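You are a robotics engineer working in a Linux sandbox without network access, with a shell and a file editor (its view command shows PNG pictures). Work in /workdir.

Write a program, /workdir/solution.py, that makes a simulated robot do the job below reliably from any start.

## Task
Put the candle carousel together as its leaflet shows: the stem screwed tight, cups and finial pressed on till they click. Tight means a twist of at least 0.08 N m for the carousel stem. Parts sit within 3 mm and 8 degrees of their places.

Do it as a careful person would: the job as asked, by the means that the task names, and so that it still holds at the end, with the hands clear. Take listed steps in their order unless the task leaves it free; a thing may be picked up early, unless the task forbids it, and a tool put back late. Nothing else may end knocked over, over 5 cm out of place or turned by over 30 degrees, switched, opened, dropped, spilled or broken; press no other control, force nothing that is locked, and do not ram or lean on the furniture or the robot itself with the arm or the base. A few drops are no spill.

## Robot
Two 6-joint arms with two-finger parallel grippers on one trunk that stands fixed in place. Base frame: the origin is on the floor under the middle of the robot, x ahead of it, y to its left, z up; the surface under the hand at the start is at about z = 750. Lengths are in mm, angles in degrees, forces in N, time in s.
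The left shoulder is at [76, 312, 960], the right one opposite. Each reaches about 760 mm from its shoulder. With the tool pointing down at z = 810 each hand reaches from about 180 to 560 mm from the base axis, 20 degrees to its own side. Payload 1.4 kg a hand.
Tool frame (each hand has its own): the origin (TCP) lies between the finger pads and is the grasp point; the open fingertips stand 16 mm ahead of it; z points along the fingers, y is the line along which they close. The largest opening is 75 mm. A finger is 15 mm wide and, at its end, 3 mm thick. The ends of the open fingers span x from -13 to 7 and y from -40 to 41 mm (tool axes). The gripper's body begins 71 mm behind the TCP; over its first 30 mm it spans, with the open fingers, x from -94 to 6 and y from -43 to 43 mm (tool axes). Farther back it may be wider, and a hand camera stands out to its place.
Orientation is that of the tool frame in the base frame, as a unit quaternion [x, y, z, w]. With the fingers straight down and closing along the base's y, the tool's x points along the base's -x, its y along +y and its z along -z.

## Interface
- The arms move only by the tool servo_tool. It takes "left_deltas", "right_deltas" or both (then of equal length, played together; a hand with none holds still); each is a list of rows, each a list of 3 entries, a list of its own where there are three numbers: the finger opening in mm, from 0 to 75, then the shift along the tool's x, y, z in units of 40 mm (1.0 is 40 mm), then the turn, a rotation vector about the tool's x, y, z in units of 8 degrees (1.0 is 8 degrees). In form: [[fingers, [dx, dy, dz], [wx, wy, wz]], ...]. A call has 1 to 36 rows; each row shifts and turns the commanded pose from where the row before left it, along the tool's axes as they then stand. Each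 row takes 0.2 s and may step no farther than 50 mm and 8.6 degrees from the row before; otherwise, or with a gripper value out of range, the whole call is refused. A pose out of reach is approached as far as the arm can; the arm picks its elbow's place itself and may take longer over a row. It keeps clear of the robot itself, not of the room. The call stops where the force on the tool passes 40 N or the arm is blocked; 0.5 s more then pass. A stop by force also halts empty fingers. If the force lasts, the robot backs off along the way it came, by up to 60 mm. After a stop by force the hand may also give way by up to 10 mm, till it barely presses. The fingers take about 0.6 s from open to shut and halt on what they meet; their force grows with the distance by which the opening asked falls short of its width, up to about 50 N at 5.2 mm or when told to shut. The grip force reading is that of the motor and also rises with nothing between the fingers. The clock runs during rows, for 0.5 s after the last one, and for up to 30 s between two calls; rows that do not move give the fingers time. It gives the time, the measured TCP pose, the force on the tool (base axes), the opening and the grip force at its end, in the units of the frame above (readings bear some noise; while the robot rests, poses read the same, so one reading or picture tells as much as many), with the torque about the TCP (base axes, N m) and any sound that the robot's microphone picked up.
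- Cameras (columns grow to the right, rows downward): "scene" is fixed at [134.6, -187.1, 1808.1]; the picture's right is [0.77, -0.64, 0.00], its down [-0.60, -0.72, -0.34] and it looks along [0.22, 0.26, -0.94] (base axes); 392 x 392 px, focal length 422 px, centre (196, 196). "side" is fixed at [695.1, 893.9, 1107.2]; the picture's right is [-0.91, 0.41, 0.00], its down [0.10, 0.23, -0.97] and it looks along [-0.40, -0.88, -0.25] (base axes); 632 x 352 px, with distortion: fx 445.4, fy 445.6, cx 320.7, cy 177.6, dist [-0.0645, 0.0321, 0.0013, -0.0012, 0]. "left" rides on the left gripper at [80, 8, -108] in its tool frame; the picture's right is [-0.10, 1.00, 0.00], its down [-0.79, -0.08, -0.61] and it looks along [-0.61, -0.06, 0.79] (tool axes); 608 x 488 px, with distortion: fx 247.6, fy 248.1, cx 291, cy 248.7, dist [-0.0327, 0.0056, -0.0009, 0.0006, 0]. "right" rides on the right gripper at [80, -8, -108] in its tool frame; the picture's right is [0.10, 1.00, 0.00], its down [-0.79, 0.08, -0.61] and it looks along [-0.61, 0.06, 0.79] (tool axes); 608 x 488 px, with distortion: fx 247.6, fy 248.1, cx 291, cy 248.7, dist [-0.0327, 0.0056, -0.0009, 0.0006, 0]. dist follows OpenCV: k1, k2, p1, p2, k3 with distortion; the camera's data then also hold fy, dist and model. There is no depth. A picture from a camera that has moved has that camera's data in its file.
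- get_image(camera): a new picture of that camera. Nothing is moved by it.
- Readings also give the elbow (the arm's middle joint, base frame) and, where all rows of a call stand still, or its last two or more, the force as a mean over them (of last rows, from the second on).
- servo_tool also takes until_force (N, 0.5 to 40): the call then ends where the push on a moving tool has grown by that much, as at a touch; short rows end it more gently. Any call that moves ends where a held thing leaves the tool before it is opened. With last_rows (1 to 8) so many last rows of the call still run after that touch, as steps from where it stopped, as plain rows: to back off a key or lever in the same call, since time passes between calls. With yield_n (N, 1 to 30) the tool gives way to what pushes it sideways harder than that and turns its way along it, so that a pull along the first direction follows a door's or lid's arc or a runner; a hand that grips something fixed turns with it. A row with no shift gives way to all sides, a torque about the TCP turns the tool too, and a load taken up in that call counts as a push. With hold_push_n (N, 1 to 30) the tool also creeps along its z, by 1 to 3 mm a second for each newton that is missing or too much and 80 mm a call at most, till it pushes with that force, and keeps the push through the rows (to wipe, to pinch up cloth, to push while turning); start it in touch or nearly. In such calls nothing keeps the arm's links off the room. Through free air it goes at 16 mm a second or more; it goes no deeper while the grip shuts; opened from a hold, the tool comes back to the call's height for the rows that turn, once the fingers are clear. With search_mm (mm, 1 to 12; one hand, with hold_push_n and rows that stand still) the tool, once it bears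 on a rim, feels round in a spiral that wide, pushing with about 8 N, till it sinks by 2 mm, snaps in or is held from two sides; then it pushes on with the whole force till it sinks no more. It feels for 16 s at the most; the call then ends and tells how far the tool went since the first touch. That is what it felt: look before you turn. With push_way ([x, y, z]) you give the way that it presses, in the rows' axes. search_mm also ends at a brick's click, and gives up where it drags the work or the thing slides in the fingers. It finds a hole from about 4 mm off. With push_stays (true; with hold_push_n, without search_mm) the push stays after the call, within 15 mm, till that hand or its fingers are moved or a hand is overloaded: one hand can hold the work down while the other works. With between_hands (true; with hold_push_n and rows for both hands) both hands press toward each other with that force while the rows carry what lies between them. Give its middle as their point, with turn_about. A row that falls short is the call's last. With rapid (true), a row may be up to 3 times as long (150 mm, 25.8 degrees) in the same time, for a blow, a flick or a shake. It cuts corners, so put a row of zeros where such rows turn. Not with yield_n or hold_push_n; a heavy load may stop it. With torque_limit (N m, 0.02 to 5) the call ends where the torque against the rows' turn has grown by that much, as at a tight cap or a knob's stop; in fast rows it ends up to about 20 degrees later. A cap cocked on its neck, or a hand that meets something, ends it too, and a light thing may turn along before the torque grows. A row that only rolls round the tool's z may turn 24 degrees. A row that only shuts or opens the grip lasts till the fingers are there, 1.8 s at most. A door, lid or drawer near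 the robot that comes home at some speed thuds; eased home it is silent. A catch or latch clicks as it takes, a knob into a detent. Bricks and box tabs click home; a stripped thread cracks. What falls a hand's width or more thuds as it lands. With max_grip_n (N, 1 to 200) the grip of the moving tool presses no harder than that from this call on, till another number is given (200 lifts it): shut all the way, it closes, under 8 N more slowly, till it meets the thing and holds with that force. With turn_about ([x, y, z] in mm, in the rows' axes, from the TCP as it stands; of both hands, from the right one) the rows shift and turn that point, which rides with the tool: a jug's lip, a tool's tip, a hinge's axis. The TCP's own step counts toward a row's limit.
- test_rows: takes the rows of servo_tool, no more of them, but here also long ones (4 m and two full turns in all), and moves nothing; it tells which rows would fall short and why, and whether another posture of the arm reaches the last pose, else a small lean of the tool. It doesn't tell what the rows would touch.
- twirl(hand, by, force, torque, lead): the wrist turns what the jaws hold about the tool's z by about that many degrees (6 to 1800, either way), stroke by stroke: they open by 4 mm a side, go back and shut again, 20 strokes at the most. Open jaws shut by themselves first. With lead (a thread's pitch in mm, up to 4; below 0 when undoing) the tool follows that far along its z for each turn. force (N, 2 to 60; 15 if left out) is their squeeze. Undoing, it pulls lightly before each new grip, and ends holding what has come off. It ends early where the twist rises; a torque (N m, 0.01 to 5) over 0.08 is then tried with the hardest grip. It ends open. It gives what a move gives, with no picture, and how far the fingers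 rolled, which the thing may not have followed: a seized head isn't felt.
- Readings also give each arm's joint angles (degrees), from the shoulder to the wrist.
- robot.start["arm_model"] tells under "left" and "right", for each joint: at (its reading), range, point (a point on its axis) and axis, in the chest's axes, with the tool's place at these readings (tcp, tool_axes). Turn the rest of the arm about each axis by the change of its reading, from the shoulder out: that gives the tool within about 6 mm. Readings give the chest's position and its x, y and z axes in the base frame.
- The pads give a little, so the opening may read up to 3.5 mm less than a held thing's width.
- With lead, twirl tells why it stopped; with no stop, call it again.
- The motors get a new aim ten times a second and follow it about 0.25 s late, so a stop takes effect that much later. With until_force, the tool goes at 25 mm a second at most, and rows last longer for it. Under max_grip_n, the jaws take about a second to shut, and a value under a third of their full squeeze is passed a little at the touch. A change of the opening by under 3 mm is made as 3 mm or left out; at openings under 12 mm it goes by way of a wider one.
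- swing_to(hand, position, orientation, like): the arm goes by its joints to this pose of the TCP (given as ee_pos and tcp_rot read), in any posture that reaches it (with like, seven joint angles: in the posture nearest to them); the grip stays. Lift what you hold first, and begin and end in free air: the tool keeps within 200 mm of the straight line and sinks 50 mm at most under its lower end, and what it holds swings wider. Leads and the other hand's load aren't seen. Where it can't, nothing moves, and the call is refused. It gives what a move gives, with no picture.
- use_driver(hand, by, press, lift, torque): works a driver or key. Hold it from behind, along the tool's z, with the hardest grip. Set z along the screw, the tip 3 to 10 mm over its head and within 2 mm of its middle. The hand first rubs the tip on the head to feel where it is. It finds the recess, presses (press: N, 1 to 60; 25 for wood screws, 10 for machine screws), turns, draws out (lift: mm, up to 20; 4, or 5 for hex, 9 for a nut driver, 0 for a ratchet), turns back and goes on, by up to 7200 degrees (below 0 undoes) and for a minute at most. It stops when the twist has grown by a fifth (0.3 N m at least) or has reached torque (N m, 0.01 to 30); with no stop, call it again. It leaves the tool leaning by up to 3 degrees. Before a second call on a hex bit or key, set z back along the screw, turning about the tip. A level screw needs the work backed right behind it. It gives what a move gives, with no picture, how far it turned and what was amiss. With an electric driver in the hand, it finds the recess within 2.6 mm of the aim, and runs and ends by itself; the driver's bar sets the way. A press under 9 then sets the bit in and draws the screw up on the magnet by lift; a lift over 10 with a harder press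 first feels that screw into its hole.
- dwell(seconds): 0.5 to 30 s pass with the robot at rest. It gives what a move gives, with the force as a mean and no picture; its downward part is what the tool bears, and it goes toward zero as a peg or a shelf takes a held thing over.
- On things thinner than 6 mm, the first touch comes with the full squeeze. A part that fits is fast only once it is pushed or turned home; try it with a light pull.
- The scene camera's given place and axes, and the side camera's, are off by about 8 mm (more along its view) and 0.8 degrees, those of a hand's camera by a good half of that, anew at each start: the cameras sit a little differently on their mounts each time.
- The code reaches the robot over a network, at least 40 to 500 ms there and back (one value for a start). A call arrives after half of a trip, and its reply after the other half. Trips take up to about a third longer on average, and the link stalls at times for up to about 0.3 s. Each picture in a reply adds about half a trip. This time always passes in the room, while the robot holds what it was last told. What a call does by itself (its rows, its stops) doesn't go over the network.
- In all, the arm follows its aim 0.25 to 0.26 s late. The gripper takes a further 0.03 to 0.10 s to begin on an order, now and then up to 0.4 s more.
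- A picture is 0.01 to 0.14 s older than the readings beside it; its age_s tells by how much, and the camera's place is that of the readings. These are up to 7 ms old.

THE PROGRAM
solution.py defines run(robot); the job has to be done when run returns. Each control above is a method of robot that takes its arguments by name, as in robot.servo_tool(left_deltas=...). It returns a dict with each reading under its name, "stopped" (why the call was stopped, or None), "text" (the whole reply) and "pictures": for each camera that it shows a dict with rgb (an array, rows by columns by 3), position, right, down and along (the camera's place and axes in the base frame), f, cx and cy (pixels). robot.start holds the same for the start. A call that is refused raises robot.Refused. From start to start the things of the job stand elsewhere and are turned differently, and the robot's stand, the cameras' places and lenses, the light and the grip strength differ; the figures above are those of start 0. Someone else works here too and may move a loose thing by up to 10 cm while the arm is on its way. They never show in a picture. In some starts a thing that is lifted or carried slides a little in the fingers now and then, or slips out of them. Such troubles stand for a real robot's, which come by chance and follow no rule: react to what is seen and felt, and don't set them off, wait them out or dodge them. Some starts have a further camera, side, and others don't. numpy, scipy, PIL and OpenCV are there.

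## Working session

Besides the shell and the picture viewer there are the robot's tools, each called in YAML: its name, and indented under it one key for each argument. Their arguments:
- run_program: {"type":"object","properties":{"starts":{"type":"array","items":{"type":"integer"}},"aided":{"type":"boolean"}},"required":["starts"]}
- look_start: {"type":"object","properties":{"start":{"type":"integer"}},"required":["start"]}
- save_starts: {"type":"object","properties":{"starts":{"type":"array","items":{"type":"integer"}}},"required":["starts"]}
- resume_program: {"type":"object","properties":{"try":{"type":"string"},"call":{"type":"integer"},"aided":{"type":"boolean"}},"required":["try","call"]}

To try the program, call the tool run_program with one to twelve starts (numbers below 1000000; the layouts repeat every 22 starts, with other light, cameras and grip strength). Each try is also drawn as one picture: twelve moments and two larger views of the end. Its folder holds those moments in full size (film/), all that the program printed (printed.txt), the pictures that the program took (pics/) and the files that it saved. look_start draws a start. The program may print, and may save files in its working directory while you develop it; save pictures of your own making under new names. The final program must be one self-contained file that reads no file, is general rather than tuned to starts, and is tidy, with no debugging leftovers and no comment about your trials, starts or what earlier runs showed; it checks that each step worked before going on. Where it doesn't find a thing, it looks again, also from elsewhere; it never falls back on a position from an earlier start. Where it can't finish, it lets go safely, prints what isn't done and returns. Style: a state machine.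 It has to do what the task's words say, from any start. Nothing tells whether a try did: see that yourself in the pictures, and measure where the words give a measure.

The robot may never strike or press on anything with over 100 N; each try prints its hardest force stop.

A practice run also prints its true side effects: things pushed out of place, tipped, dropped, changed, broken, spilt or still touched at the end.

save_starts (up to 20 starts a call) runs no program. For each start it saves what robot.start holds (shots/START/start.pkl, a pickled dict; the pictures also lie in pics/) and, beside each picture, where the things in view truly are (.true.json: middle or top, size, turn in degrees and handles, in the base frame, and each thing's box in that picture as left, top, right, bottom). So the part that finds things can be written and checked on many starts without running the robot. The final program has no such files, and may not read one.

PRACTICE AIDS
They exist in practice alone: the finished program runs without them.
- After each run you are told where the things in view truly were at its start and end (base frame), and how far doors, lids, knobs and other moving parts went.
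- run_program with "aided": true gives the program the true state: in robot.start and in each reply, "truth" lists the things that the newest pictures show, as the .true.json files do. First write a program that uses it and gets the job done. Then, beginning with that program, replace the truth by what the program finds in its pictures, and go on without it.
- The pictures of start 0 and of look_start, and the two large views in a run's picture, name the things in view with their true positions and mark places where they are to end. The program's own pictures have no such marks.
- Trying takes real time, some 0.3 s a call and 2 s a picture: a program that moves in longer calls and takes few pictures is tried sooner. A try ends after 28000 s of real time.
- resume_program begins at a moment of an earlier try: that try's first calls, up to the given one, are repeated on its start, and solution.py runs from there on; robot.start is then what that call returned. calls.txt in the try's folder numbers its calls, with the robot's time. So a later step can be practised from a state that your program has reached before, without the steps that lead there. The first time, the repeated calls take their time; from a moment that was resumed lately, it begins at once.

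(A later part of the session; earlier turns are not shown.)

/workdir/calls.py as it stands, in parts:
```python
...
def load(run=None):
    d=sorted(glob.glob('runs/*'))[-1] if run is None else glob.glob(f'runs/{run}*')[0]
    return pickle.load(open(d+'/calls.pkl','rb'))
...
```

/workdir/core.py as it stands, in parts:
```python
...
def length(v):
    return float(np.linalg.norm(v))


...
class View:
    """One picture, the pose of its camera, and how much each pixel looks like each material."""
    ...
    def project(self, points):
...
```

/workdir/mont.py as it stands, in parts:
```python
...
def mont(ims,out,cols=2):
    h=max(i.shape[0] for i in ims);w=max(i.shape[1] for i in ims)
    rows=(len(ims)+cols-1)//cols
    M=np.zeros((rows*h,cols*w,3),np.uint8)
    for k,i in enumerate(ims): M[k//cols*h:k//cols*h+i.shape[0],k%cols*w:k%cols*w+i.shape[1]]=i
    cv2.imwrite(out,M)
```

```bash
cd /workdir && cat src/c_vision.py src/d_arm.py
```

```text
# ---------------------------------------------------------------- seeing

def ramp(value, low, high):
    return np.clip((value - low) / (high - low), 0, 1)


def sample(image, uv):
    uv = uv.astype(np.float32).reshape(len(uv), -1, 2)
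    return cv2.remap(image, uv, None, cv2.INTER_LINEAR, borderMode=cv2.BORDER_REPLICATE)


class View:
    """One picture, the pose of its camera, and how much each pixel looks like each material."""

    def __init__(self, picture, camera, hands=()):
        self.picture, self.camera = picture, camera
        self.hands = [(hand, inverse(tool) @ camera) for hand, tool in hands]
        self.focal = np.array([picture['f'], picture.get('fy', picture['f'])])
        self.centre = np.array([picture['cx'], picture['cy']])
        self.lens = np.array(picture.get('dist', np.zeros(5)), float)
        self.rgb = cv2.GaussianBlur(picture['rgb'].astype(np.float32), (0, 0), 0.6)
        self.size = np.array(self.rgb.shape[1::-1])
        log = np.log(self.rgb + 10)
        self.redness = log[..., 0] - log[..., 1]
        self.yellowness = log[..., 1] - log[..., 2] - 0.85 * self.redness
        self.maps = {}

    @property
    def tool(self):
        return self.camera @ inverse(self.hands[0][1])

    def material(self, colour):
        if colour not in self.maps:
            self.maps[colour] = self.classify(colour).astype(np.float32)
        return self.maps[colour]

    def classify(self, colour):
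        if colour == 'red':
            return ramp(-self.yellowness, 0.05, 0.45)
        if colour == 'green':
            return ramp(-self.redness, 0.0, 0.3)
        if colour == 'dark':
            return -np.log(self.rgb[..., 0] + 10) - self.redness
        if colour == 'shine':
            return ramp(self.rgb[..., 1], 170, 235)
        warm = ramp(self.redness, -0.1, 0.02)
        if colour == 'brass':
            return ramp(self.yellowness, 0.2, 0.6) * warm
        levels = np.clip(self.yellowness * 200 + 100, 0, 255).astype(np.uint8)
        around = (cv2.medianBlur(levels, 41) - 100.0) / 200
        return ramp(self.yellowness - around, 0.0, 0.22) * warm

    def project(self, points):
        local = apply(inverse(self.camera), np.atleast_2d(points))
        x, y = np.clip(local[:, :2] / np.maximum(local[:, 2:], 1.0), -2.5, 2.5).T
        k1, k2, p1, p2, k3 = self.lens
        r2 = x * x + y * y
        scale = 1 + r2 * (k1 + r2 * (k2 + r2 * k3))
        bent = np.c_[x * scale + 2 * p1 * x * y + p2 * (r2 + 2 * x * x),
                     y * scale + p1 * (r2 + 2 * y * y) + 2 * p2 * x * y]
        return bent * self.focal + self.centre

    def rays(self, uv):
        bent = (np.atleast_2d(uv) - self.centre) / self.focal
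        flat = cv2.undistortPoints(bent.reshape(-1, 1, 2), np.eye(3), self.lens).reshape(-1, 2)
        return unit(np.c_[flat, np.ones(len(flat))]) @ self.camera[:3, :3].T

    def on_level(self, uv, z):
        rays, eye = self.rays(uv), self.camera[:3, 3]
        return eye + rays * ((z - eye[2]) / np.minimum(rays[:, 2:], -1e-3))

    def shows(self, points, margin=1.0):
        """Which points are in the picture and not behind a hand."""
        uv = self.project(points)
        shown = ((uv > 4) & (uv < self.size - 5)).all(axis=1)
        for hand, mount in self.hands:
            shown &= ~hand.hides(mount[:3, 3], apply(mount @ inverse(self.camera), points), margin)
        return shown

    def edges(self, uv, across, colour, reach):
        """For each outline point, how far outward the part's edge lies and how clear it is."""
        steps = np.arange(-reach - 2.5, reach + 2.6, 0.5)
        line = uv[:, None] + steps[None, :, None] * across[:, None]
        rgb = sample(self.rgb, line)
        own = sample(self.material(colour), line)
        window = lambda v, k: v[:, 5 + k:len(steps) - 5 + k]
        inner = lambda v: (window(v, -2) + window(v, -3) + window(v, -4)) / 3
        outer = lambda v: (window(v, 2) + window(v, 3) + window(v, 4)) / 3
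        slopes = [np.linalg.norm(window(rgb, k + 1) - window(rgb, k - 1), axis=2) for k in (-1, 0, 1)]
        fall = inner(own) - outer(own)
        if colour in ('brass', 'pin'):
            shine = sample(self.material('shine'), line)
            fall += 0.6 * np.maximum(inner(shine) - outer(shine), 0) * (1 - outer(own))
        clear = np.clip(fall, 0, 0.6) / 0.6 * ramp(slopes[1], 3, 20)
        clear *= (slopes[1] >= slopes[0]) & (slopes[1] > slopes[2])
        offsets = steps[5:-5]
        best = np.arange(len(uv)), np.argmax(clear * np.exp(-(offsets / reach) ** 2), axis=1)
        before, peak, after = (s[best] for s in slopes)
        fine = 0.25 * (after - before) / np.maximum(2 * peak - before - after, 1e-6)
        return offsets[best[1]] + np.clip(fine, -0.25, 0.25), clear[best]

    def outline(self, shape, at, others=()):
        """The shape's outline points that nothing hides: place, normal, pixel, pixel normal, scale."""
        eye = self.camera[:3, 3]
        own_eye = apply(inverse(at), eye)
        spacing = length(own_eye) / self.focal[0] * np.clip(shape.radius / 4, 1.2, 2.5)
        points, normals = shape.outline(own_eye, spacing)
        points, normals = apply(at, points), normals @ at[:3, :3].T
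        uv = self.project(points)
        keep = self.shows(points)
        for other, other_at in others:
            if keep.any() and other_at is not at:
                back = inverse(other_at)
                rays = unit(points + 0.7 * normals - eye) @ back[:3, :3].T
                ahead = np.inf if other.colour == shape.colour else np.linalg.norm(points - eye, axis=1) - 3
                keep &= other.depth(apply(back, eye), rays) >= ahead
        points, normals, uv = points[keep], normals[keep], uv[keep]
        if not len(uv):
            return None
        tangent = unit(self.project(points + 0.1 * unit(np.cross(normals, points - eye))) - uv)
        across = np.c_[tangent[:, 1], -tangent[:, 0]]
        scale = ((self.project(points + 0.1 * normals) - uv) * across).sum(axis=1) / 0.1
        return points, normals, uv, across * np.sign(scale)[:, None], np.abs(scale)


class Fit:
    """The pose of a rigid group of shapes that best matches their outlines in some views.

    spread is how far the start pose may be off: three shifts and three turns along `axes`.
    """

    def __init__(self, views, members, start, spread, axes=None, others=(), reaches=(9, 6, 4, 3, 2, 2)):
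        frame = np.kron(np.eye(2), np.eye(3) if axes is None else axes)
        prior = frame @ np.diag(np.asarray(spread, float) ** -2) @ frame.T
        self.pose = start
        for reach in reaches:
            rows, offsets, clear = self.measure(views, members, others, reach)
            drift, step = twist_between(start, self.pose), np.zeros(6)
            for _ in range(4):
                weights = clear / (1 + ((offsets - rows @ step) / (0.3 * reach)) ** 2) / (0.5 * reach) ** 2
                self.seen = rows.T @ (rows * weights[:, None])
                step = np.linalg.solve(self.seen + prior, rows.T @ (weights * offsets) - prior @ drift)
            self.pose = nudged(self.pose, step)
        self.cover = np.linalg.inv(self.seen + prior)
        self.count = len(clear)
        self.hits = (clear > 0.25) & (np.abs(offsets - rows @ step) < 1.0)
        self.match = float(self.hits.mean()) if self.count else 0.0

    def measure(self, views, members, others, reach):
        placed = [(shape, self.pose @ local) for shape, local in members]
        rows, offsets, clear, self.owner = [np.zeros((0, 6))], [[]], [[]], []
        for view, (index, (shape, at)) in itertools.product(views, enumerate(placed)):
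            found = view.outline(shape, at, placed + list(others))
            if found is not None:
                points, normals, uv, across, scale = found
                arm = np.radians(np.cross(points - self.pose[:3, 3], normals))
                rows.append(np.c_[normals, arm] * scale[:, None])
                offset, clearness = view.edges(uv, across, shape.colour, reach)
                offsets.append(offset)
                clear.append(clearness)
                self.owner += [index] * len(uv)
        self.owner = np.array(self.owner, int)
        return np.vstack(rows), np.concatenate(offsets), np.concatenate(clear)


BARE_PLINTH = ([(SCREW, pose())] + [(STUD, pose(p)) for p in STUD_PLACES]
               + [(DOWEL, pose(p)) for p in DOWEL_PLACES])


def find_plinth(view):
    """The bare plinth, known by the pattern of its seven pins, or None."""
    blobs = cv2.GaussianBlur(view.material('pin'), (0, 0), 1.5) - cv2.GaussianBlur(view.material('pin'), (0, 0), 5)
    v, u = np.nonzero((blobs >= cv2.dilate(blobs, np.ones((9, 9)))) & (blobs > 0.1))
    if len(u) < 5:
        return None
    spots = view.on_level(np.c_[u, v].astype(float), PLINTH_Z + 4)
    spots = spots[view.shows(spots) & (np.linalg.norm(spots[:, :2], axis=1) < 800), :2]
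    pins = np.array([local[:3, 3] for _, local in BARE_PLINTH])
    guesses = []
    for middle, stud in itertools.permutations(spots, 2):
        if abs(length(stud - middle) - length(pins[1])) < 9:
            guess = pose(np.r_[middle, PLINTH_Z], turn(Z * (bearing(stud - middle) - bearing(pins[1]))))
            gaps = np.linalg.norm(apply(guess, pins)[:, None, :2] - spots, axis=2).min(axis=1)
            crowd = (np.linalg.norm(spots - middle, axis=1) < 80).sum()
            guesses.append((np.exp(-(gaps / 9) ** 2).sum() - 0.2 * max(crowd - 7, 0), guess))
    guesses.sort(key=lambda g: -g[0])
    fits = [Fit([view], BARE_PLINTH, guess, [20, 20, 12, 3, 3, 10]) for _, guess in guesses[:4]]
    best = max(fits, key=lambda f: f.hits.sum(), default=None)
    return best if best and best.match > 0.45 and len(set(best.owner[best.hits])) >= 6 else None


# ---------------------------------------------------------------- the arms

class Chain:
    """The six joints of an arm: a turret, three pitch joints, a wrist yaw and a roll."""

    def __init__(self, model, chest):
        real = [i for i, axis in enumerate(model['axis']) if length(axis) > 0.5]
        self.real = real
        self.rest, self.range = np.array(model['at'])[real], np.array(model['range'])[real]
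        self.origins, self.axes = np.array(model['point'])[real] + chest, unit(np.array(model['axis'])[real])
        self.tool = pose(np.array(model['tcp']) + chest, turn(rotvec(np.array(model['tool_axes']).T)))
        square = self.rest + np.array([0, 0, 0, 0, 90 - self.rest[4], 0])
        self.tool, self.origins, self.axes = self.links(square)
        self.rest = square
        self.plane = np.c_[unit(np.cross(self.axes[1], Z)), Z]
        wrist = self.origins[5] + self.axes[5] * ((self.origins[4] - self.origins[5]) @ self.axes[5])
        self.wrist = apply(inverse(self.tool), wrist)
        self.wrist_axes = np.c_[self.axes[1], self.axes[4], np.cross(self.axes[1], self.axes[4])]
        self.bones = np.diff(np.vstack([self.origins[:4], wrist]), axis=0) @ self.plane @ [1, 1j]

    def links(self, joints):
        """The tool's pose, and a point and the direction of each joint's axis."""
        moved, origins, axes = np.eye(4), [], []
        for origin, axis, angle in zip(self.origins, self.axes, joints - self.rest):
            origins.append(apply(moved, origin))
            axes.append(moved[:3, :3] @ axis)
            about = turn(axis * angle)
            moved = moved @ pose(origin - about @ origin, about)
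        return moved @ self.tool, np.array(origins), np.array(axes)

    def forward(self, joints):
        return self.links(joints)[0]

    def solve(self, goal):
        """The joint angles for a pose of the tool, elbow up; None if it is too far."""
        wrist = apply(goal, self.wrist) - self.origins[0]
        turret = (bearing(wrist) - bearing(self.plane[:, 0]) + 180) % 360 - 180
        back = turn(-Z * turret)
        m = self.wrist_axes.T @ back @ goal[:3, :3] @ self.tool[:3, :3].T @ self.wrist_axes
        pitch, yaw = np.arctan2(-m[1, 2], m[2, 2]), np.arcsin(np.clip(m[0, 2], -1, 1))
        roll = np.arctan2(-m[0, 1], m[0, 0]) * np.sign(self.wrist_axes[:, 2] @ self.axes[5])
        shoulder, upper, fore, cuff = self.bones
        span = back @ wrist @ self.plane @ [1, 1j] - shoulder - cuff * np.exp(-1j * pitch)
        cosine = (abs(span) ** 2 + abs(upper) ** 2 - abs(fore) ** 2) / (2 * abs(span) * abs(upper))
        if abs(cosine) > 1:
            return None
        raised = span / abs(span) * abs(upper) * np.exp(1j * np.arccos(cosine))
        lift, bend = np.angle(upper / raised), np.angle(fore / (span - raised))
        joints = self.rest + np.r_[turret * self.axes[0, 2], np.degrees([lift, bend - lift, pitch - bend, yaw, roll])]
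        middle = self.range.mean(axis=1)
        return (joints - middle + 180) % 360 - 180 + middle

    def margin(self, joints):
        """Degrees left before the nearest joint limit or the stretched elbow."""
        if joints is None:
            return -np.inf
        elbow = joints[2] - self.rest[2] + np.degrees(np.angle(self.bones[1] / self.bones[2]))
        return min((joints - self.range[:, 0]).min(), (self.range[:, 1] - joints).min(), (elbow - 14) / 2)


class Errors:
    """How an arm's readings differ from the truth: joint offsets, sag and the camera's mount."""

    MEAN = np.r_[np.zeros(6), 0, 0.12, 0, 0.3, 0.1, 0, np.zeros(6)]
    SPREAD = np.r_[1.0, 1.2, 1.2, 1.6, 1.6, 1.6, 0.01, 0.12, 0.15, 0.3, 0.2, 0.01, 4, 3, 4, 0.35, 0.35, 0.35]
    PLAY = np.array([0.19, 0.05, 0, 0, 0.09, 0.09])
    HAND_MASS = np.array([-40.0, 0, -120])

    def __init__(self, chain, mount):
        self.chain, self.mount, self.values = chain, mount, self.MEAN.copy()

    def bend(self, joints, values):
        tool, origins, axes = self.chain.links(joints)
        load = (np.cross(apply(tool, self.HAND_MASS) - origins, -Z) * axes).sum(axis=1) / 100
        return values[:6] + values[6:12] * load

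    def tool(self, joints, values=None):
        return self.chain.forward(joints + self.bend(joints, self.values if values is None else values))

    def camera(self, joints, values=None):
        return self.tool(joints, values) @ nudged(self.mount, (self.values if values is None else values)[12:])

    def joints(self, tool):
        true = self.chain.solve(tool)
        return None if true is None else true - self.bend(true - self.values[:6], self.values)


def pose_of_camera(picture):
    axes = np.array([picture['right'], picture['down'], picture['along']]).T
    return pose(picture['position'], turn(rotvec(axes)))


class Arm:
    """Moves one hand in true coordinates, and makes up for the friction of its joints."""

    FRICTION = np.array([0.35, 1.35, 0.95, 0.85, 0.75, 0.75])

    def __init__(self, robot, side):
        self.robot, self.side, self.partner = robot, side, None
        self.chain = Chain(robot.start['arm_model'][side], np.array(robot.start['chest position']))
        self.joints = self.links = np.array(robot.start[side + '_joint angles'])[self.chain.real]
        self.friction, self.droop, self.opening = self.FRICTION.copy(), np.array([0, -0.25, 0, 0, 0, 0]), 75.0
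        self.read(robot.start)
        self.command = self.measured
        self.errors = Errors(self.chain, inverse(self.measured) @ pose_of_camera(robot.start['pictures'][side]))

    def read(self, reply):
        self.reply, self.width = reply, reply[self.side + '_width']
        self.measured = pose(reply[self.side + '_ee_pos'], Rotation.from_quat(reply[self.side + '_tcp_rot']).as_matrix())
        self.joints = np.array(reply[self.side + '_joint angles'])[self.chain.real]
        finer = self.chain.solve(self.measured)
        if finer is not None and np.abs(finer - self.joints).max() < 0.35:
            self.joints = finer
        self.links = np.clip(self.links, self.joints - Errors.PLAY, self.joints + Errors.PLAY)
        if 'commanded pose is now the measured' in reply['text']:
            self.command = self.measured
        return reply

    @property
    def tool(self):
        return self.errors.tool(self.links)

    @property
    def camera(self):
        return self.errors.camera(self.links)

    def send(self, poses, **options):
        """Leads the commanded pose through these poses, one row each."""
        for first in range(0, len(poses), 36):
            rows = []
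            for goal in poses[first:first + 36]:
                step = inverse(self.command) @ goal
                rows.append([self.opening, list(step[:3, 3] / 40), list(rotvec(step[:3, :3]) / 8)])
                self.command = goal
            if self.read(self.robot.servo_tool(**{self.side + '_deltas': rows}, **options))['stopped']:
                break
        return self.reply

    @property
    def hand(self):
        return hand_at(self.side, round(self.width))

    def look(self):
        picture = self.robot.get_image(camera=self.side)['pictures'][self.side]
        return View(picture, self.camera, [(arm.hand, arm.tool) for arm in (self, self.partner)])

    def steer(self, waypoints, stride=30, pause=1, **options):
        """Leads the joints through waypoints, each joint's command ahead of it by its friction."""
        path, last = [], self.links
        for joints in waypoints:
            shift = length(self.chain.forward(joints)[:3, 3] - self.chain.forward(last)[:3, 3])
            count = int(max(shift / stride, np.abs(joints - last).sum() / 7) + 1)
            path += [last + (joints - last) * (i + 1) / count for i in range(count)]
            last = joints
        aims, last, lead = [], self.links, self.chain.solve(self.command) - self.links
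        for joints in path:
            share = np.clip((joints - last) / 0.1, -1, 1)
            lead = lead * (1 - np.abs(share)) + share * (self.friction + Errors.PLAY) + np.abs(share) * self.droop
            aims.append(joints + lead)
            last = joints
        return self.aim(aims, pause, **options)

    def aim(self, aims, pause=1, **options):
        """Sends the command through these joint angles, in rows that are short enough."""
        poses = [self.command]
        for goal in map(self.chain.forward, aims):
            start = poses[-1]
            change = twist_between(start, goal)
            count = int(max(length(change[:3]) / 48, length(change[3:]) / 8.4) + 1)
            poses += [nudged(start, change * (i + 1) / count) for i in range(count)]
        return self.send(poses[1:] + poses[-1:] * pause, **options)

    def line(self, start, goal, step=20):
        """Joint angles along the straight way between two true poses."""
        change = twist_between(start, goal)
        count = int(max(length(change[:3]) / step, length(change[3:]) / 5) + 1)
        return [self.errors.joints(nudged(start, change * (i + 1) / count)) for i in range(count)]

    def slide(self, goal, step=20, **options):
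        return self.steer(self.line(self.tool, goal, step), **options)

    def rates(self, point):
        """How far a point of the tool frame moves for one degree of each joint."""
        tool, origins, axes = self.chain.links(self.links)
        return np.radians(np.cross(axes, apply(tool, point) - origins))

    def step(self, changes):
        """Turns some joints by small angles, {joint: degrees}, and leaves the others as they are."""
        aim = self.chain.solve(self.command)
        for joint, angle in changes.items():
            way, lead = np.sign(angle), aim[joint] - self.joints[joint] - self.droop[joint]
            slack = self.links[joint] + way * Errors.PLAY[joint] - self.joints[joint]
            aim[joint] += angle + slack + way * max(0.7 * self.friction[joint] - way * lead, 0)
        return self.aim([aim], pause=2)

    def trim(self, point, goal, tolerance=0.6, tries=8):
        """Turns the wrist till the shoulder alone would lower a point of the tool frame onto goal."""
        for left in range(tries, -1, -1):
            rates, miss = self.rates(point), goal - apply(self.tool, point)
            level = lambda v: (v - rates[1] * v[2] / rates[1, 2])[:2]
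            wrist = np.array([level(rates[3]), level(rates[4])])
            if length(level(miss)) < tolerance or not left:
                return length(level(miss))
            need = np.linalg.solve(wrist @ wrist.T + 0.1 * np.eye(2), wrist @ level(miss))
            self.step({joint: angle for joint, angle, rate in zip((3, 4), need, wrist)
                       if abs(angle) * length(rate) > 0.65 * tolerance})

    def lower(self, point, by):
        return self.step({1: -by / self.rates(point)[1, 2]})

    def grip(self, opening, **options):
        self.opening = float(opening)
        return self.send([self.command] * 3, **options)
```

```bash
cd /workdir && cat src/e_calib.py harness.py xlib.py x4.py
```

```text
# ---------------------------------------------------------------- calibration

class Calibration:
    """A Kalman filter over both arms' errors and the pose of the plinth."""

    NOISE = np.array([0.3, 0.3, 0.3, 0.15, 0.15, 0.1])

    def __init__(self, arms):
        self.slots = {arm.side: slice(18 * i, 18 * i + 18) for i, arm in enumerate(arms)}
        self.arms, self.plinth = arms, None
        self.cover = np.diag(np.r_[Errors.SPREAD, Errors.SPREAD, 0, 0, 0.4, 0.05, 0.05, 0] ** 2)

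    def loosen_plinth(self, shift, yaw):
        self.cover[[36, 37, 41], [36, 37, 41]] += np.array([shift, shift, yaw], float) ** 2

    def see_fingers(self, arm, views):
        """Learns the camera's mount from the open fingers in some of its pictures."""
        mount = nudged(arm.errors.mount, arm.errors.values[12:])
        views = [View(view.picture, mount) for view in views]
        fit = Fit(views, [(Fingers(75), pose())], pose(), [8, 8, 8, 0.6, 0.6, 0.6], reaches=(16, 12, 8, 5, 3, 2, 2))
        if fit.match > 0.6:
            seen = inverse(mount) @ fit.pose
            self.update(arm, fit.seen / len(views), 1.5 * self.NOISE,
                        lambda values, _: twist_between(pose(), nudged(arm.errors.mount, values[12:]) @ seen))
        return fit.match > 0.6

    def see_plinth(self, arm, view, fit):
        """Learns from a fit of the plinth in the picture that the arm has just taken."""
        if self.plinth is None:
            self.plinth = pose(np.r_[fit.pose[:2, 3], PLINTH_Z], turn(Z * bearing(fit.pose[:3, 0])))
            self.loosen_plinth(50, 20)
        slot = self.slots[arm.side]
        self.cover[slot, slot][:6, :6] += 0.03 ** 2 * np.eye(6)
        seen = inverse(view.camera) @ fit.pose
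        self.update(arm, fit.seen, self.NOISE,
                    lambda values, plinth: twist_between(plinth, arm.errors.camera(arm.links, values) @ seen))
        view.camera = arm.camera

    def update(self, arm, information, noise, mismatch):
        slot, change = self.slots[arm.side], np.zeros(42)
        plinth = pose() if self.plinth is None else self.plinth
        noise = np.linalg.inv(information / 4 + 1e-4 * np.eye(6)) + np.diag(noise ** 2)
        miss = lambda d: mismatch(arm.errors.values + d[slot], nudged(plinth, d[36:]))
        for _ in range(3):
            now, rates = miss(change), np.zeros((6, 42))
            for i in [*range(slot.start, slot.stop), *range(36, 42)]:
                rates[:, i] = (miss(change + 0.01 * np.eye(42)[i]) - now) / 0.01
            gain = self.cover @ rates.T @ np.linalg.inv(rates @ self.cover @ rates.T + noise)
            change = gain @ (rates @ change - now)
        keep = np.eye(42) - gain @ rates
        self.cover = keep @ self.cover @ keep.T + gain @ noise @ gain.T
        for each in self.arms:
            each.errors.values = each.errors.values + change[self.slots[each.side]]
        if self.plinth is not None:
            self.plinth = nudged(self.plinth, change[36:])
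import pickle,traceback,sys,time
np.set_printoptions(precision=2,suppress=True,linewidth=220)
LOG=[]
class Spy:
    def __init__(s,robot): s.r=robot; s.start=robot.start; s.Refused=robot.Refused; s.n=0; s.truth=robot.start.get('truth')
    def __getattr__(s,name):
        f=getattr(s.r,name)
        def call(**kw):
            r=f(**kw); s.n+=1
            if r.get('truth'): s.truth=r['truth']
            CALLS.append((s.n,name,kw,r)); return r
        return call
CALLS=[]
def head(r): return ' | '.join(l for l in r['text'].split('\n') if not l.startswith(('left joints','right joints','left_','right_','chest','t:')))
def run(robot):
    out=sys.stdout; sys.stdout=open('out.txt','w',buffering=1)
    try: experiment(Spy(robot))
    except Exception: traceback.print_exc(file=sys.stdout); print('CRASH',file=out)
    finally:
        pickle.dump(LOG,open('log.pkl','wb')); pickle.dump((robot.start,CALLS),open('calls.pkl','wb')); sys.stdout=out
def truth(robot,name,near=None):
    T=[t for t in robot.truth if name in t['name'] and 'board' not in t['name']]
    if not T: return None
    return min(T,key=lambda t:length(np.array(t['centre'])[:len(near)]-near)) if near is not None else T[0]
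def brief(t): return None if t is None else (t['centre'],t['yaw'],t['tilt'])
def grasp(point,yaw,tilt,ahead=0):
    R=tool_axes(yaw,tilt); return pose(np.array(point,float)-R[:,2]*ahead,R)
def viewpose(target,yaw,tilt,pt=(25,0,110)):
    R=tool_axes(yaw,tilt); return pose(np.array(target,float)-R@np.array(pt,float),R)
def go(a,goal,up=960):
    t=a.tool; top=lambda p:shifted(p,[0,0,max(up-p[2,3],0)])
    W=a.line(t,top(t))+[a.errors.joints(top(goal))]+a.line(top(goal),goal)
    r=a.steer([w for w in W if w is not None])
    if r['stopped']: print('STOP',r['stopped'])
def park(a):
    go(a,pose([270,(1 if a.side=='left' else -1)*400,980],tool_axes(0,0)))
def plinth_look(C,a,members=BARE_PLINTH,others=(),near=False):
    v=a.look()
    if C.plinth is None: f=find_plinth(v); st=f.pose
    elif near: st=Fit([v],members,C.plinth,[3,3,3,.7,.7,.7],others=others,reaches=(6,4,3)).pose
    else:
        f=Fit([v],members,C.plinth,[15,15,15,3,3,3],reaches=(12,8,5,3,2)); st=f.pose
        if f.match<0.5:
            f=find_plinth(v); st=f.pose
            if st[:3,0]@C.plinth[:3,0]<0: st=st@pose(axes=turn(Z*180))
    f=Fit([v],members,st,[30,30,30,10,10,10] if not near else [5,5,5,2,2,2],others=others,reaches=(3,2,1.5))
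    print(' plinth',round(f.match,2),None if C.plinth is None else twist_between(C.plinth,f.pose))
    C.see_plinth(a,v,f)
    f=Fit([v],members,C.plinth,[1.5,1.5,1.5,.5,.5,.5],others=others,reaches=(2,1.5)); v.camera=C.plinth@inverse(f.pose)@v.camera
    return v
def setup(robot,sides=('left','right')):
    A={h:Arm(robot,h) for h in('left','right')}; C=Calibration(list(A.values())); A['left'].partner=A['right']; A['right'].partner=A['left']
    c=np.r_[truth(robot,'plinth')['centre'][:2],770]
    for a in A.values(): park(a)
    for h in sides:
        a=A[h]; sg=1 if h=='left' else -1; b=bearing(c-a.chain.origins[0]); V=[]
        for yaw,tilt,pt in((b-sg*40,15,(25,0,130)),(b,35,(10,0,110)),(b+sg*45,10,(25,0,150))):
            for extra in range(0,40,5):
                g=viewpose(c,yaw+(b-yaw)*extra/80,tilt+extra,pt)
                if a.chain.margin(a.errors.joints(g))>5: break
            go(a,g,930); V.append(plinth_look(C,a))
        print('fingers',C.see_fingers(a,V),a.errors.values[:6],a.errors.values[12:]); park(a)
    print('plinth',C.plinth[:3,3],c); robot.shift=(C.plinth[:3,3]-c)*[1,1,0]
    return A,C
def pick(robot,a,shape,name,near,height,yaw,tilt,ahead,opening,floor=766,force=None):
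    t=truth(robot,name,near); foot=np.r_[t['centre'][:2],floor]+robot.shift
    g=grasp(foot+Z*height,yaw,tilt,ahead); a.opening=opening
    go(a,shifted(g,-g[:3,2]*45+Z*15)); v=a.look()
    f=Fit([v],[(shape,pose())],pose(foot),[10,10,.5,.3,.3,.01],reaches=(16,12,8,5,3,2,2))
    print(name,'seen',f.pose[:3,3],round(f.match,2),'truth',foot)
    g=grasp(f.pose[:3,3]+Z*height,yaw,tilt,ahead); P=np.array([0,0,ahead])
    a.slide(shifted(g,Z*12)); print(' slide err',twist_between(shifted(g,Z*12),a.tool))
    a.slide(g,step=4); print(' slide err',twist_between(g,a.tool))
    n=robot.n; a.trim(P,apply(g,P),0.8); print(' trimmed',robot.n-n,twist_between(g,a.tool))
    r=a.grip(0,**({'max_grip_n':force} if force else {})); print(' width',a.width,r[a.side+'_gripper_force'],head(r))
    held=inverse(a.tool)@f.pose
    a.slide(shifted(a.tool,Z*40)); v=a.look()
    f=Fit([v],[(shape,pose())],a.tool@held,[2,2,2,3,3,3],reaches=(5,3,2,2)); print(' in hand',twist_between(a.tool@held,f.pose),round(f.match,2),brief(truth(robot,name,a.tool[:3,3])))
    return held
def inhand(a,v,shape,held):
    f=Fit([v],[(shape,pose())],a.tool@held,[1.5,1.5,1.5,2,2,2],reaches=(5,3,2,2)); print(' in hand',twist_between(a.tool@held,f.pose),round(f.match,2))
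    return inverse(a.tool)@f.pose
def holding(held,foot,yaw,tilt):
    R=tool_axes(yaw,tilt); R=swing(R@held[:3,2],Z)@R
    return pose(np.array(foot,float)-R@held[:3,3],R)
def report(robot,a,name,held,local=None):
    t=truth(robot,name,apply(a.tool,held[:3,3])); p=truth(robot,'plinth')
    rel=None if t is None or p is None else np.array(t['centre'])-p['centre']
    print('  ..',name,brief(t),'rel',rel,'plinth',brief(p),'foot',apply(a.tool,held[:3,3]),'F',a.reply[a.side+'_wrist_force'],'T',a.reply[a.side+'_ft_torque'],head(a.reply),a.reply['stopped'])

def sideview(b,target,yaw,tilt=40,pt=(0,0,75)):
    go(b,viewpose(target,yaw,tilt,pt),900)
def resync(a):
    g=a.measured; a.read(a.robot.swing_to(hand=a.side,position=list(g[:3,3]),orientation=list(Rotation.from_matrix(g[:3,:3]).as_quat()))); a.command=g
def experiment(robot):
    A,C=setup(robot); T=robot.start['truth']
    for t in T:
        n=t['name']; c=np.array(t['centre'])+robot.shift
        if 'board' in n or 'plinth' in n or 'shorts' in n: continue
        if n=='carousel candle' and c[1]>min(u['centre'][1] for u in T if u['name']==n)+10: continue
        a=A['left' if ('cand' in n) else 'right']; b=bearing(c-a.chain.origins[0]); k=0
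        if a.partner.tool[0,3]>330: park(a.partner)
        tall=[np.array(u['centre'])+robot.shift+Z*z for u in T if 'board' not in u['name'] for z in np.linspace(-.5,.5,8)*u['size'][2]]
        for yaw,tilt in((b-60,10),(b-30,40),(b+30,35),(b+60,0),(b,20),(b,-10),(b,45)):
            for dist in range(45 if 'stem' not in n else 100,160,15):
                g=viewpose(c,yaw,tilt,(10,0,dist))
                if a.chain.margin(a.errors.joints(g))>4 and a.chain.margin(a.errors.joints(shifted(g,Z*max(960-g[2,3],0))))>0 and a.hand.distance(apply(inverse(g),np.vstack([np.array(tall)-Z*z for z in(0,30,60,90)]))).min()>32 and apply(g,a.hand.points)[:,2].min()>800: break
            else: continue
            go(a,g); v=a.look(); LOG.append((t,robot.shift,v.picture,v.camera,a.side,a.tool)); k+=1
            if k>=(2 if 'cand' in n else 4): break
    for a in A.values(): park(a)
```

View /workdir/start0/pics/000_scene.png

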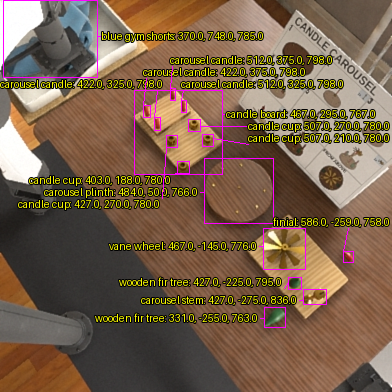

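```bash
cd /workdir && cat calls.py dbg.py jlog.py mont.py tab.py t12.py t14.py; python tab.py 0 3 12 15; ls runs runs/015_start5 shots/0 shots/0/pics
```

```text
import pickle,sys,glob,numpy as np,cv2
from mont import mont
def load(run=None):
    d=sorted(glob.glob('runs/*'))[-1] if run is None else glob.glob(f'runs/{run}*')[0]
    return pickle.load(open(d+'/calls.pkl','rb'))
def pics(C): return [(n,kw['camera'],r['pictures'][kw['camera']]) for n,name,kw,r in C if name=='get_image']
def crop(p,half=110,size=400,c=(300,245)):
    im=np.ascontiguousarray(p['rgb'][::-1,::-1,::-1]); k=size/(2*half)
    return cv2.warpAffine(im,np.array([[k,0,size/2-k*c[0]],[0,k,size/2-k*c[1]]]),(size,size),flags=cv2.INTER_CUBIC)
def sheet(C,ns,out='v1.png',cols=3,**kw):
    ims=[]
    for n,c,p in pics(C):
        if n in ns: im=crop(p,**kw); cv2.putText(im,str(n),(5,20),0,.7,(255,255,255),2); ims.append(im)
    mont(ims,out,cols)
from core import *
from mont import mont
import pickle,time
np.set_printoptions(precision=2,suppress=True,linewidth=200)
def readcam(p): return pose(p['position'],Rotation.from_matrix(np.array([p['right'],p['down'],p['along']]).T).as_matrix())
def draw(view,placed,half=None,scale=None,size=450,centre=None):
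    O=[(s,view.outline(s,a,placed)) for s,a in placed]; O=[(s,o) for s,o in O if o is not None]
    if not O: return np.zeros((size,size,3),np.uint8)
    uv=np.vstack([o[2] for _,o in O]); c=(uv.min(0)+uv.max(0))/2 if centre is None else np.array(centre)
    half=half or max(np.ptp(uv,axis=0).max()/2+10,20); k=size/(2*half)
    M=np.array([[-k,0,size/2+k*c[0]],[0,-k,size/2+k*c[1]]])
    im=cv2.warpAffine((255*(view.rgb/255)**0.8).astype(np.uint8)[...,::-1].copy(),M,(size,size),flags=cv2.INTER_CUBIC)
    for s,(P,N,uv,ac,sc) in O:
        off,cl=view.edges(uv,ac,s.colour,2)
        for q,o,w in zip(uv,off,cl):
            cv2.circle(im,tuple(int(v) for v in np.round((M@np.r_[q,1])*16)),18,(0,255,0) if w>.25 and abs(o)<1 else (255,0,255),-1,cv2.LINE_AA,4)
    return im
from calls import *
from dbg import *
def jlog(C,s,side,lo,hi):
    class R: start=s
    a=Arm(R,side); last=a.joints
    for n,name,kw,r in C:
        if name=='get_image' or name=='test_rows': continue
        for w,d,t in kw.get(side+'_deltas',[]): a.command=a.command@pose(np.array(d)*40,turn(np.array(t)*8))
        a.read(r)
        if lo<=n<=hi: print(n,'lead',a.chain.solve(a.command)-a.joints,'moved',a.joints-last,r.get(side+'_mean force'))
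        last=a.joints
if __name__=='__main__':
    s,C=load(); jlog(C,s,sys.argv[1],int(sys.argv[2]),int(sys.argv[3]))
import sys,cv2,numpy as np
def mont(ims,out,cols=2):
    h=max(i.shape[0] for i in ims);w=max(i.shape[1] for i in ims)
    rows=(len(ims)+cols-1)//cols
    M=np.zeros((rows*h,cols*w,3),np.uint8)
    for k,i in enumerate(ims): M[k//cols*h:k//cols*h+i.shape[0],k%cols*w:k%cols*w+i.shape[1]]=i
    cv2.imwrite(out,M)
import pickle, json, glob,sys
for i in map(int,sys.argv[1:]):
    s=pickle.load(open(f'shots/{i}/start.pkl','rb'))
    seen={}
    for f in glob.glob(f'shots/{i}/pics/*.true.json'):
        for t in json.load(open(f))['things']:
            seen[(t['name'],tuple(t['centre']))]=t
    p=s['pictures']['scene']
    print('==',i,len(s['pictures']),'L',[int(v) for v in s['left_ee_pos']],'R',[int(v) for v in s['right_ee_pos']], 'scene',p['position'].astype(int),p['rgb'].shape[:2],int(p['f']), s['pictures']['left']['f'],end=' ')
    last=None
    for k in sorted(seen):
        t=seen[k]
        n={'carousel candle':'cand','carousel plinth':'PL','carousel stem':'stem','candle cup':'cup','wooden fir tree':'tree','vane wheel':'vane','candle board':'CB','trimmings board':'TB','finial':'fin'}.get(t['name'])
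        if n is None: continue
        if n!=last: print('|',n,end=' ')
        elif n=='cand' and not t['tilt']: continue
        last=n
        print(','.join(str(int(v)) for v in t['centre'])+(f"/y{t['yaw']:.0f}" if n in('PL','CB','TB') or t['tilt'] else '')+(f"/T{t['tilt']}" if t['tilt'] else ''),end=' ')
    print()
from dbg import *
F=pickle.load(open('fits.pkl','rb'))
V=[]
for f in F:
    start,data=pickle.load(open(f,'rb'))
    for l in [l for l in F[f] if l['match']>0.7][::4]:
        V.append([View(data[l['i']]['pic'],l['cam']),l['pose']])
print(len(V))
def build(p):
    def pin(r,h,c): return Shape('p','pin',[(r,0),(r,h-c),(r-c,h)])
    sc,st,do=pin(p[0],p[1],.6),pin(p[2],p[3],.6),pin(p[4],p[5],.6)
    return [(sc,pose())]+[(st,pose(68*heading(a))) for a in(45,135,225,315)]+[(do,pose(s*p[6]*Y)) for s in(1,-1)]
p=np.array([3,10,3,6.5,3,13,70.])
for it in range(3):
    M=build(p); H=np.zeros((7,7)); g=np.zeros(7); ms=[]
    for e in V:
        v=e[0]; fit=Fit([v],M,e[1],[30,30,30,10,10,10],reaches=(3,2)); e[1]=fit.pose; ms.append(fit.match)
        A=[];b=[];W=[]
        for k,(s,a) in enumerate(M):
            at=fit.pose@a; o=v.outline(s,at)
            if o is None: continue
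            P,N,uv,ac,sc=o; off,cl=v.edges(uv,ac,'pin',2.5)
            Pl=apply(inverse(at),P); Nl=N@at[:3,:3]; rad=unit(Pl*[1,1,0])
            J=np.zeros((len(P),13)); j=0 if k==0 else 2 if k<5 else 4
            J[:,j]=(Nl*rad).sum(1); J[:,j+1]=Nl[:,2]*(Pl[:,2]>s.height-1)
            if k>=5: J[:,6]=Nl[:,1]*(1 if k==5 else -1)
            J[:,7:10]=N; J[:,10:]=np.radians(np.cross(P-fit.pose[:3,3],N))
            A.append(J*sc[:,None]); b.append(off); W.append(cl/(1+(off/.8)**2))
        A=np.vstack(A);b=np.concatenate(b);W=np.concatenate(W)
        h=A.T@(A*W[:,None]); r=A.T@(W*b); i=np.linalg.inv(h[7:,7:]+1e-3*np.eye(6))
        H+=h[:7,:7]-h[:7,7:]@i@h[7:,:7]; g+=r[:7]-h[:7,7:]@i@r[7:]
    p=p+1.3*np.linalg.solve(H,g); print(p,np.mean(ms))
from t13 import *
import core
E0=np.array([Fingers.EDGE,Fingers.EDGE]); E=E0.copy(); n=E.shape[1]
class Fg(Fingers):
    def __init__(s,w,sg): s.edges=[(E[int(side!=sg)]+Y*w/2)*[1,side,1] for side in(1,-1)]
P=[pose() for _ in V]; sig=np.array([4,4,4,.3,.3,.3])
for it in range(7):
    H=np.zeros((6*n,6*n)); g=np.zeros(6*n); ms=[]
    for k,(name,h,vs) in enumerate(V):
        sg=1 if h=='left' else -1
        if it==0: P[k]=fit(vs).pose
        A=[];b=[];W=[]
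        for v,w in vs[:3]:
            fg=Fg(w,sg); Pt,N,uv,ac,sc=v.outline(fg,P[k]); off,cl=v.edges(uv,ac,'dark',3 if it<3 else 2)
            J=np.zeros((len(Pt),6*n+6)); L=apply(inverse(P[k]),Pt)
            for i,(p,nn) in enumerate(zip(L,N)):
                side=1 if p[1]>0 else -1; e=fg.edges[int(side<0)]; d=e[1:]-e[:-1]
                t=np.clip(((p-e[:-1])*d).sum(1)/(d*d).sum(1),0,1); j=np.argmin(np.linalg.norm(e[:-1]+t[:,None]*d-p,axis=1))
                o=3*n*int(side!=sg)+3*j; J[i,o:o+3]=(1-t[j])*nn*[1,side,1]; J[i,o+3:o+6]=t[j]*nn*[1,side,1]
            J[:,-6:-3]=N; J[:,-3:]=np.radians(np.cross(Pt-P[k][:3,3],N))
            A.append(J*sc[:,None]); b.append(off); W.append(cl/(1+(off/1.0)**2)*.5); ms.append(np.mean((cl>.25)&(np.abs(off)<1)))
        A=np.vstack(A);b=np.concatenate(b);W=np.concatenate(W)
        hh=A.T@(A*W[:,None]); r=A.T@(W*b); hh[-6:,-6:]+=np.diag(sig**-2.); r[-6:]-=twist_between(pose(),P[k])/sig**2
        i=np.linalg.inv(hh[-6:,-6:]); H+=hh[:-6,:-6]-hh[:-6,-6:]@i@hh[-6:,:-6]; g+=r[:-6]-hh[:-6,-6:]@i@r[-6:]
        P[k]=(P[k],i,r[-6:],hh[-6:,:-6])
    s=np.tile([.7,1,.7],2*n); d=np.linalg.solve(H+np.diag(s**-2),g-(E-E0).ravel()/s**2); E+=d.reshape(E.shape)
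    P=[nudged(p,i@(r-c@d)) for p,i,r,c in P]; print(np.mean(ms))
print(E.round(1).tolist())
T=np.array([twist_between(pose(),p) for p in P]); print(T,T.mean(0),T.std(0))
== 0 4 L [253, 478, 967] R [270, -447, 967] scene [ 134 -187 1808] (392, 392) 421 247.6 | CB 467,295,767/y0 | cup 403,188,780 427,270,780 507,210,780 507,270,780 | cand 422,325,798 | PL 484,50,766/y-90 | stem 427,-275,836 | fin 586,-259,758/y179/T90 | vane 467,-145,776 | tree 331,-255,763/y-90/T90 427,-225,795 
== 3 4 L [287, 170, 1002] R [284, -421, 968] scene [ 713  123 1814] (392, 392) 328 247.6 | CB 467,345,767/y0 | cup 394,264,780 427,320,780 481,314,780 507,260,780 | cand 422,375,798 | PL 515,104,766/y-95 | stem 427,-225,836 | fin 507,-175,781 | TB 467,-145,762/y-180 | vane 467,-95,776 | tree 427,-175,795 507,-225,795 
== 12 4 L [286, 432, 976] R [288, -166, 1027] scene [ 287 -243 1764] (392, 392) 360 247.6 | cup 451,182,780 504,61,765/y173/T56 557,170,780 563,117,780 | cand 472,225,798 | PL 553,-59,766/y-90 | stem 477,-375,836 | fin 603,-337,758/y-148/T90 | vane 542,-243,776 | tree 383,-210,763/y-86/T90 396,-314,763/y-81/T90 
== 15 4 L [282, 430, 967] R [236, -490, 968] scene [ 217 -214 1837] (392, 392) 367 247.6 | cup 477,170,780 493,105,780 557,110,780 557,170,780 | cand 472,225,798 | PL 490,-50,766/y-90 | stem 477,-375,836 | fin 614,-288,758/y35/T90 | vane 517,-245,776 | tree 477,-325,795 654,-298,763/y95/T90 
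runs:
002_start1
004_start0
005_start0
006_start0
006_start3
007_start0
007_start22
007_start44
008_start0
009_start10
009_start12
009_start17
009_start18
009_start2
009_start21
009_start5
009_start7
010_start17
010_start2
011_start3
012_start0
013_start0
014_start0
015_start11
015_start21
015_start5

runs/015_start5:
calls.pkl
calls.txt
film
film.png
log.pkl
out.txt
pics
printed.txt
solution.py

shots/0:
pics
start.pkl

shots/0/pics:
000_left.json
000_left.png
000_left.true.json
000_right.json
000_right.png
000_right.true.json
000_scene.json
000_scene.png
000_scene.true.json
000_side.json
000_side.png
000_side.true.json
```

```bash
cd /workdir && cat > t19.py <<'E'
from dbg import *
L=pickle.load(open('runs/015_start5/log.pkl','rb'))
for i,(t,sh,p,cam,side,tool) in enumerate(L): print(i,t['name'],t['centre'],t['size'],t['yaw'],t['tilt'],side,round(length(cam[:3,3]-t['centre'])))
for r in ('015_start11','015_start21'):
    L=pickle.load(open(f'runs/{r}/log.pkl','rb')); print(r,[(i,l[0]['name'][-6:],l[4][0]) for i,l in enumerate(L)])
E
python t19.py; cat runs/015_start5/out.txt | tail -15
```

```text
0 carousel candle [428.0, 375.0, 798.0] [13.0, 13.0, 65.0] 88.0 0 left 168
1 carousel candle [428.0, 375.0, 798.0] [13.0, 13.0, 65.0] 88.0 0 left 210
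2 carousel candle [518.0, 372.0, 798.0] [13.0, 13.0, 65.0] 88.0 0 left 204
3 carousel candle [518.0, 372.0, 798.0] [13.0, 13.0, 65.0] 88.0 0 left 220
4 wooden fir tree [522.0, -169.0, 795.0] [26.0, 26.0, 58.0] -98.0 0 right 256
5 wooden fir tree [522.0, -169.0, 795.0] [26.0, 26.0, 58.0] -98.0 0 right 199
6 wooden fir tree [427.0, -175.0, 795.0] [26.0, 26.0, 58.0] -90.0 0 right 251
7 wooden fir tree [427.0, -175.0, 795.0] [26.0, 26.0, 58.0] -90.0 0 right 199
8 wooden fir tree [427.0, -175.0, 795.0] [26.0, 26.0, 58.0] -90.0 0 right 169
9 wooden fir tree [427.0, -175.0, 795.0] [26.0, 26.0, 58.0] -90.0 0 right 228
10 vane wheel [467.0, -77.0, 776.0] [108.0, 108.0, 21.0] -14.0 0 right 170
11 vane wheel [467.0, -77.0, 776.0] [108.0, 108.0, 21.0] -14.0 0 right 171
12 vane wheel [467.0, -77.0, 776.0] [108.0, 108.0, 21.0] -14.0 0 right 257
13 vane wheel [467.0, -77.0, 776.0] [108.0, 108.0, 21.0] -14.0 0 right 172
14 candle cup [404.0, 242.0, 780.0] [32.0, 32.0, 28.0] 67.0 0 left 258
15 candle cup [404.0, 242.0, 780.0] [32.0, 32.0, 28.0] 67.0 0 left 265
16 candle cup [476.0, 218.0, 766.0] [32.0, 32.0, 28.0] 9.0 68 left 317
17 candle cup [476.0, 218.0, 766.0] [32.0, 32.0, 28.0] 9.0 68 left 255
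18 candle cup [400.0, 309.0, 780.0] [32.0, 32.0, 28.0] -176.0 0 left 163
19 candle cup [400.0, 309.0, 780.0] [32.0, 32.0, 28.0] -176.0 0 left 201
20 candle cup [486.0, 328.0, 780.0] [32.0, 32.0, 28.0] 130.0 0 left 218
21 candle cup [486.0, 328.0, 780.0] [32.0, 32.0, 28.0] 130.0 0 left 268
22 carousel stem [427.0, -225.0, 836.0] [24.0, 24.0, 141.0] -90.0 0 right 212
23 carousel stem [427.0, -225.0, 836.0] [24.0, 24.0, 141.0] -90.0 0 right 212
24 carousel stem [427.0, -225.0, 836.0] [24.0, 24.0, 141.0] -90.0 0 right 217
25 carousel stem [427.0, -225.0, 836.0] [24.0, 24.0, 141.0] -90.0 0 right 221
26 finial [465.0, -187.0, 774.0] [16.0, 16.0, 30.0] 35.0 90 right 246
27 finial [465.0, -187.0, 774.0] [16.0, 16.0, 30.0] 35.0 90 right 239
28 finial [465.0, -187.0, 774.0] [16.0, 16.0, 30.0] 35.0 90 right 220
29 finial [465.0, -187.0, 774.0] [16.0, 16.0, 30.0] 35.0 90 right 265
015_start11 []
015_start21 []
 plinth 0.86 None
 plinth 0.91 [-0.88 -5.37 -2.5  -0.07  0.45 -0.27]
 plinth 0.89 [ 0.44 -1.17  0.44 -0.18  0.38  0.02]
fingers True [-0.02 -0.03 -0.34 -0.28  3.11 -0.53] [-5.5   2.76 -0.27 -0.12 -0.4  -0.09]
 plinth 0.88 [-9.87  0.09  4.37  2.81  1.36 -1.47]
 plinth 0.93 [ 1.14 -0.87 -1.96  0.25 -0.08 -0.2 ]
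 plinth 0.92 [ 2.68  0.88  1.39  0.21 -0.31 -0.05]
fingers True [ 0.44  0.07 -1.14  1.67  2.44 -0.91] [ 2.49 -2.25 -1.59  0.11  0.04 -0.08]
plinth [484.09  99.01 769.95] [484. 100. 770.]
STOP stopped in row 5 (left hand): the force on the tool passed its limit at 42 N (the readings are from after the stop); the commanded pose is now the measured one
STOP stopped in row 33 (left hand): the force on the tool passed its limit at 42 N (the readings are from after the stop); the commanded pose is now the measured one
```

```bash
cd /workdir && cat > t19.py <<'E'
from dbg import *
L=pickle.load(open('runs/015_start5/log.pkl','rb'))
ims=[]
for i in (0,1,4,6,7,8,10,11,12,13,22,23,24,25,26,28):
    t,sh,p,cam,side,tool=L[i]; v=View(p,cam); c=v.project(np.array(t['centre'])+sh)[0]
    half=max(t['size'])*0.75*248/length(cam[:3,3]-t['centre'])+6; k=300/(2*half)
    im=cv2.warpAffine((255*(p['rgb']/255.)**0.8).astype(np.uint8)[...,::-1].copy(),np.array([[-k,0,150+k*c[0]],[0,-k,150+k*c[1]]]),(300,300),flags=cv2.INTER_CUBIC)
    cv2.putText(im,str(i),(5,20),0,.7,(255,255,255),2); ims.append(im)
mont(ims,'v1.png',4)
E
python t19.py
```

```text
(no output)
```

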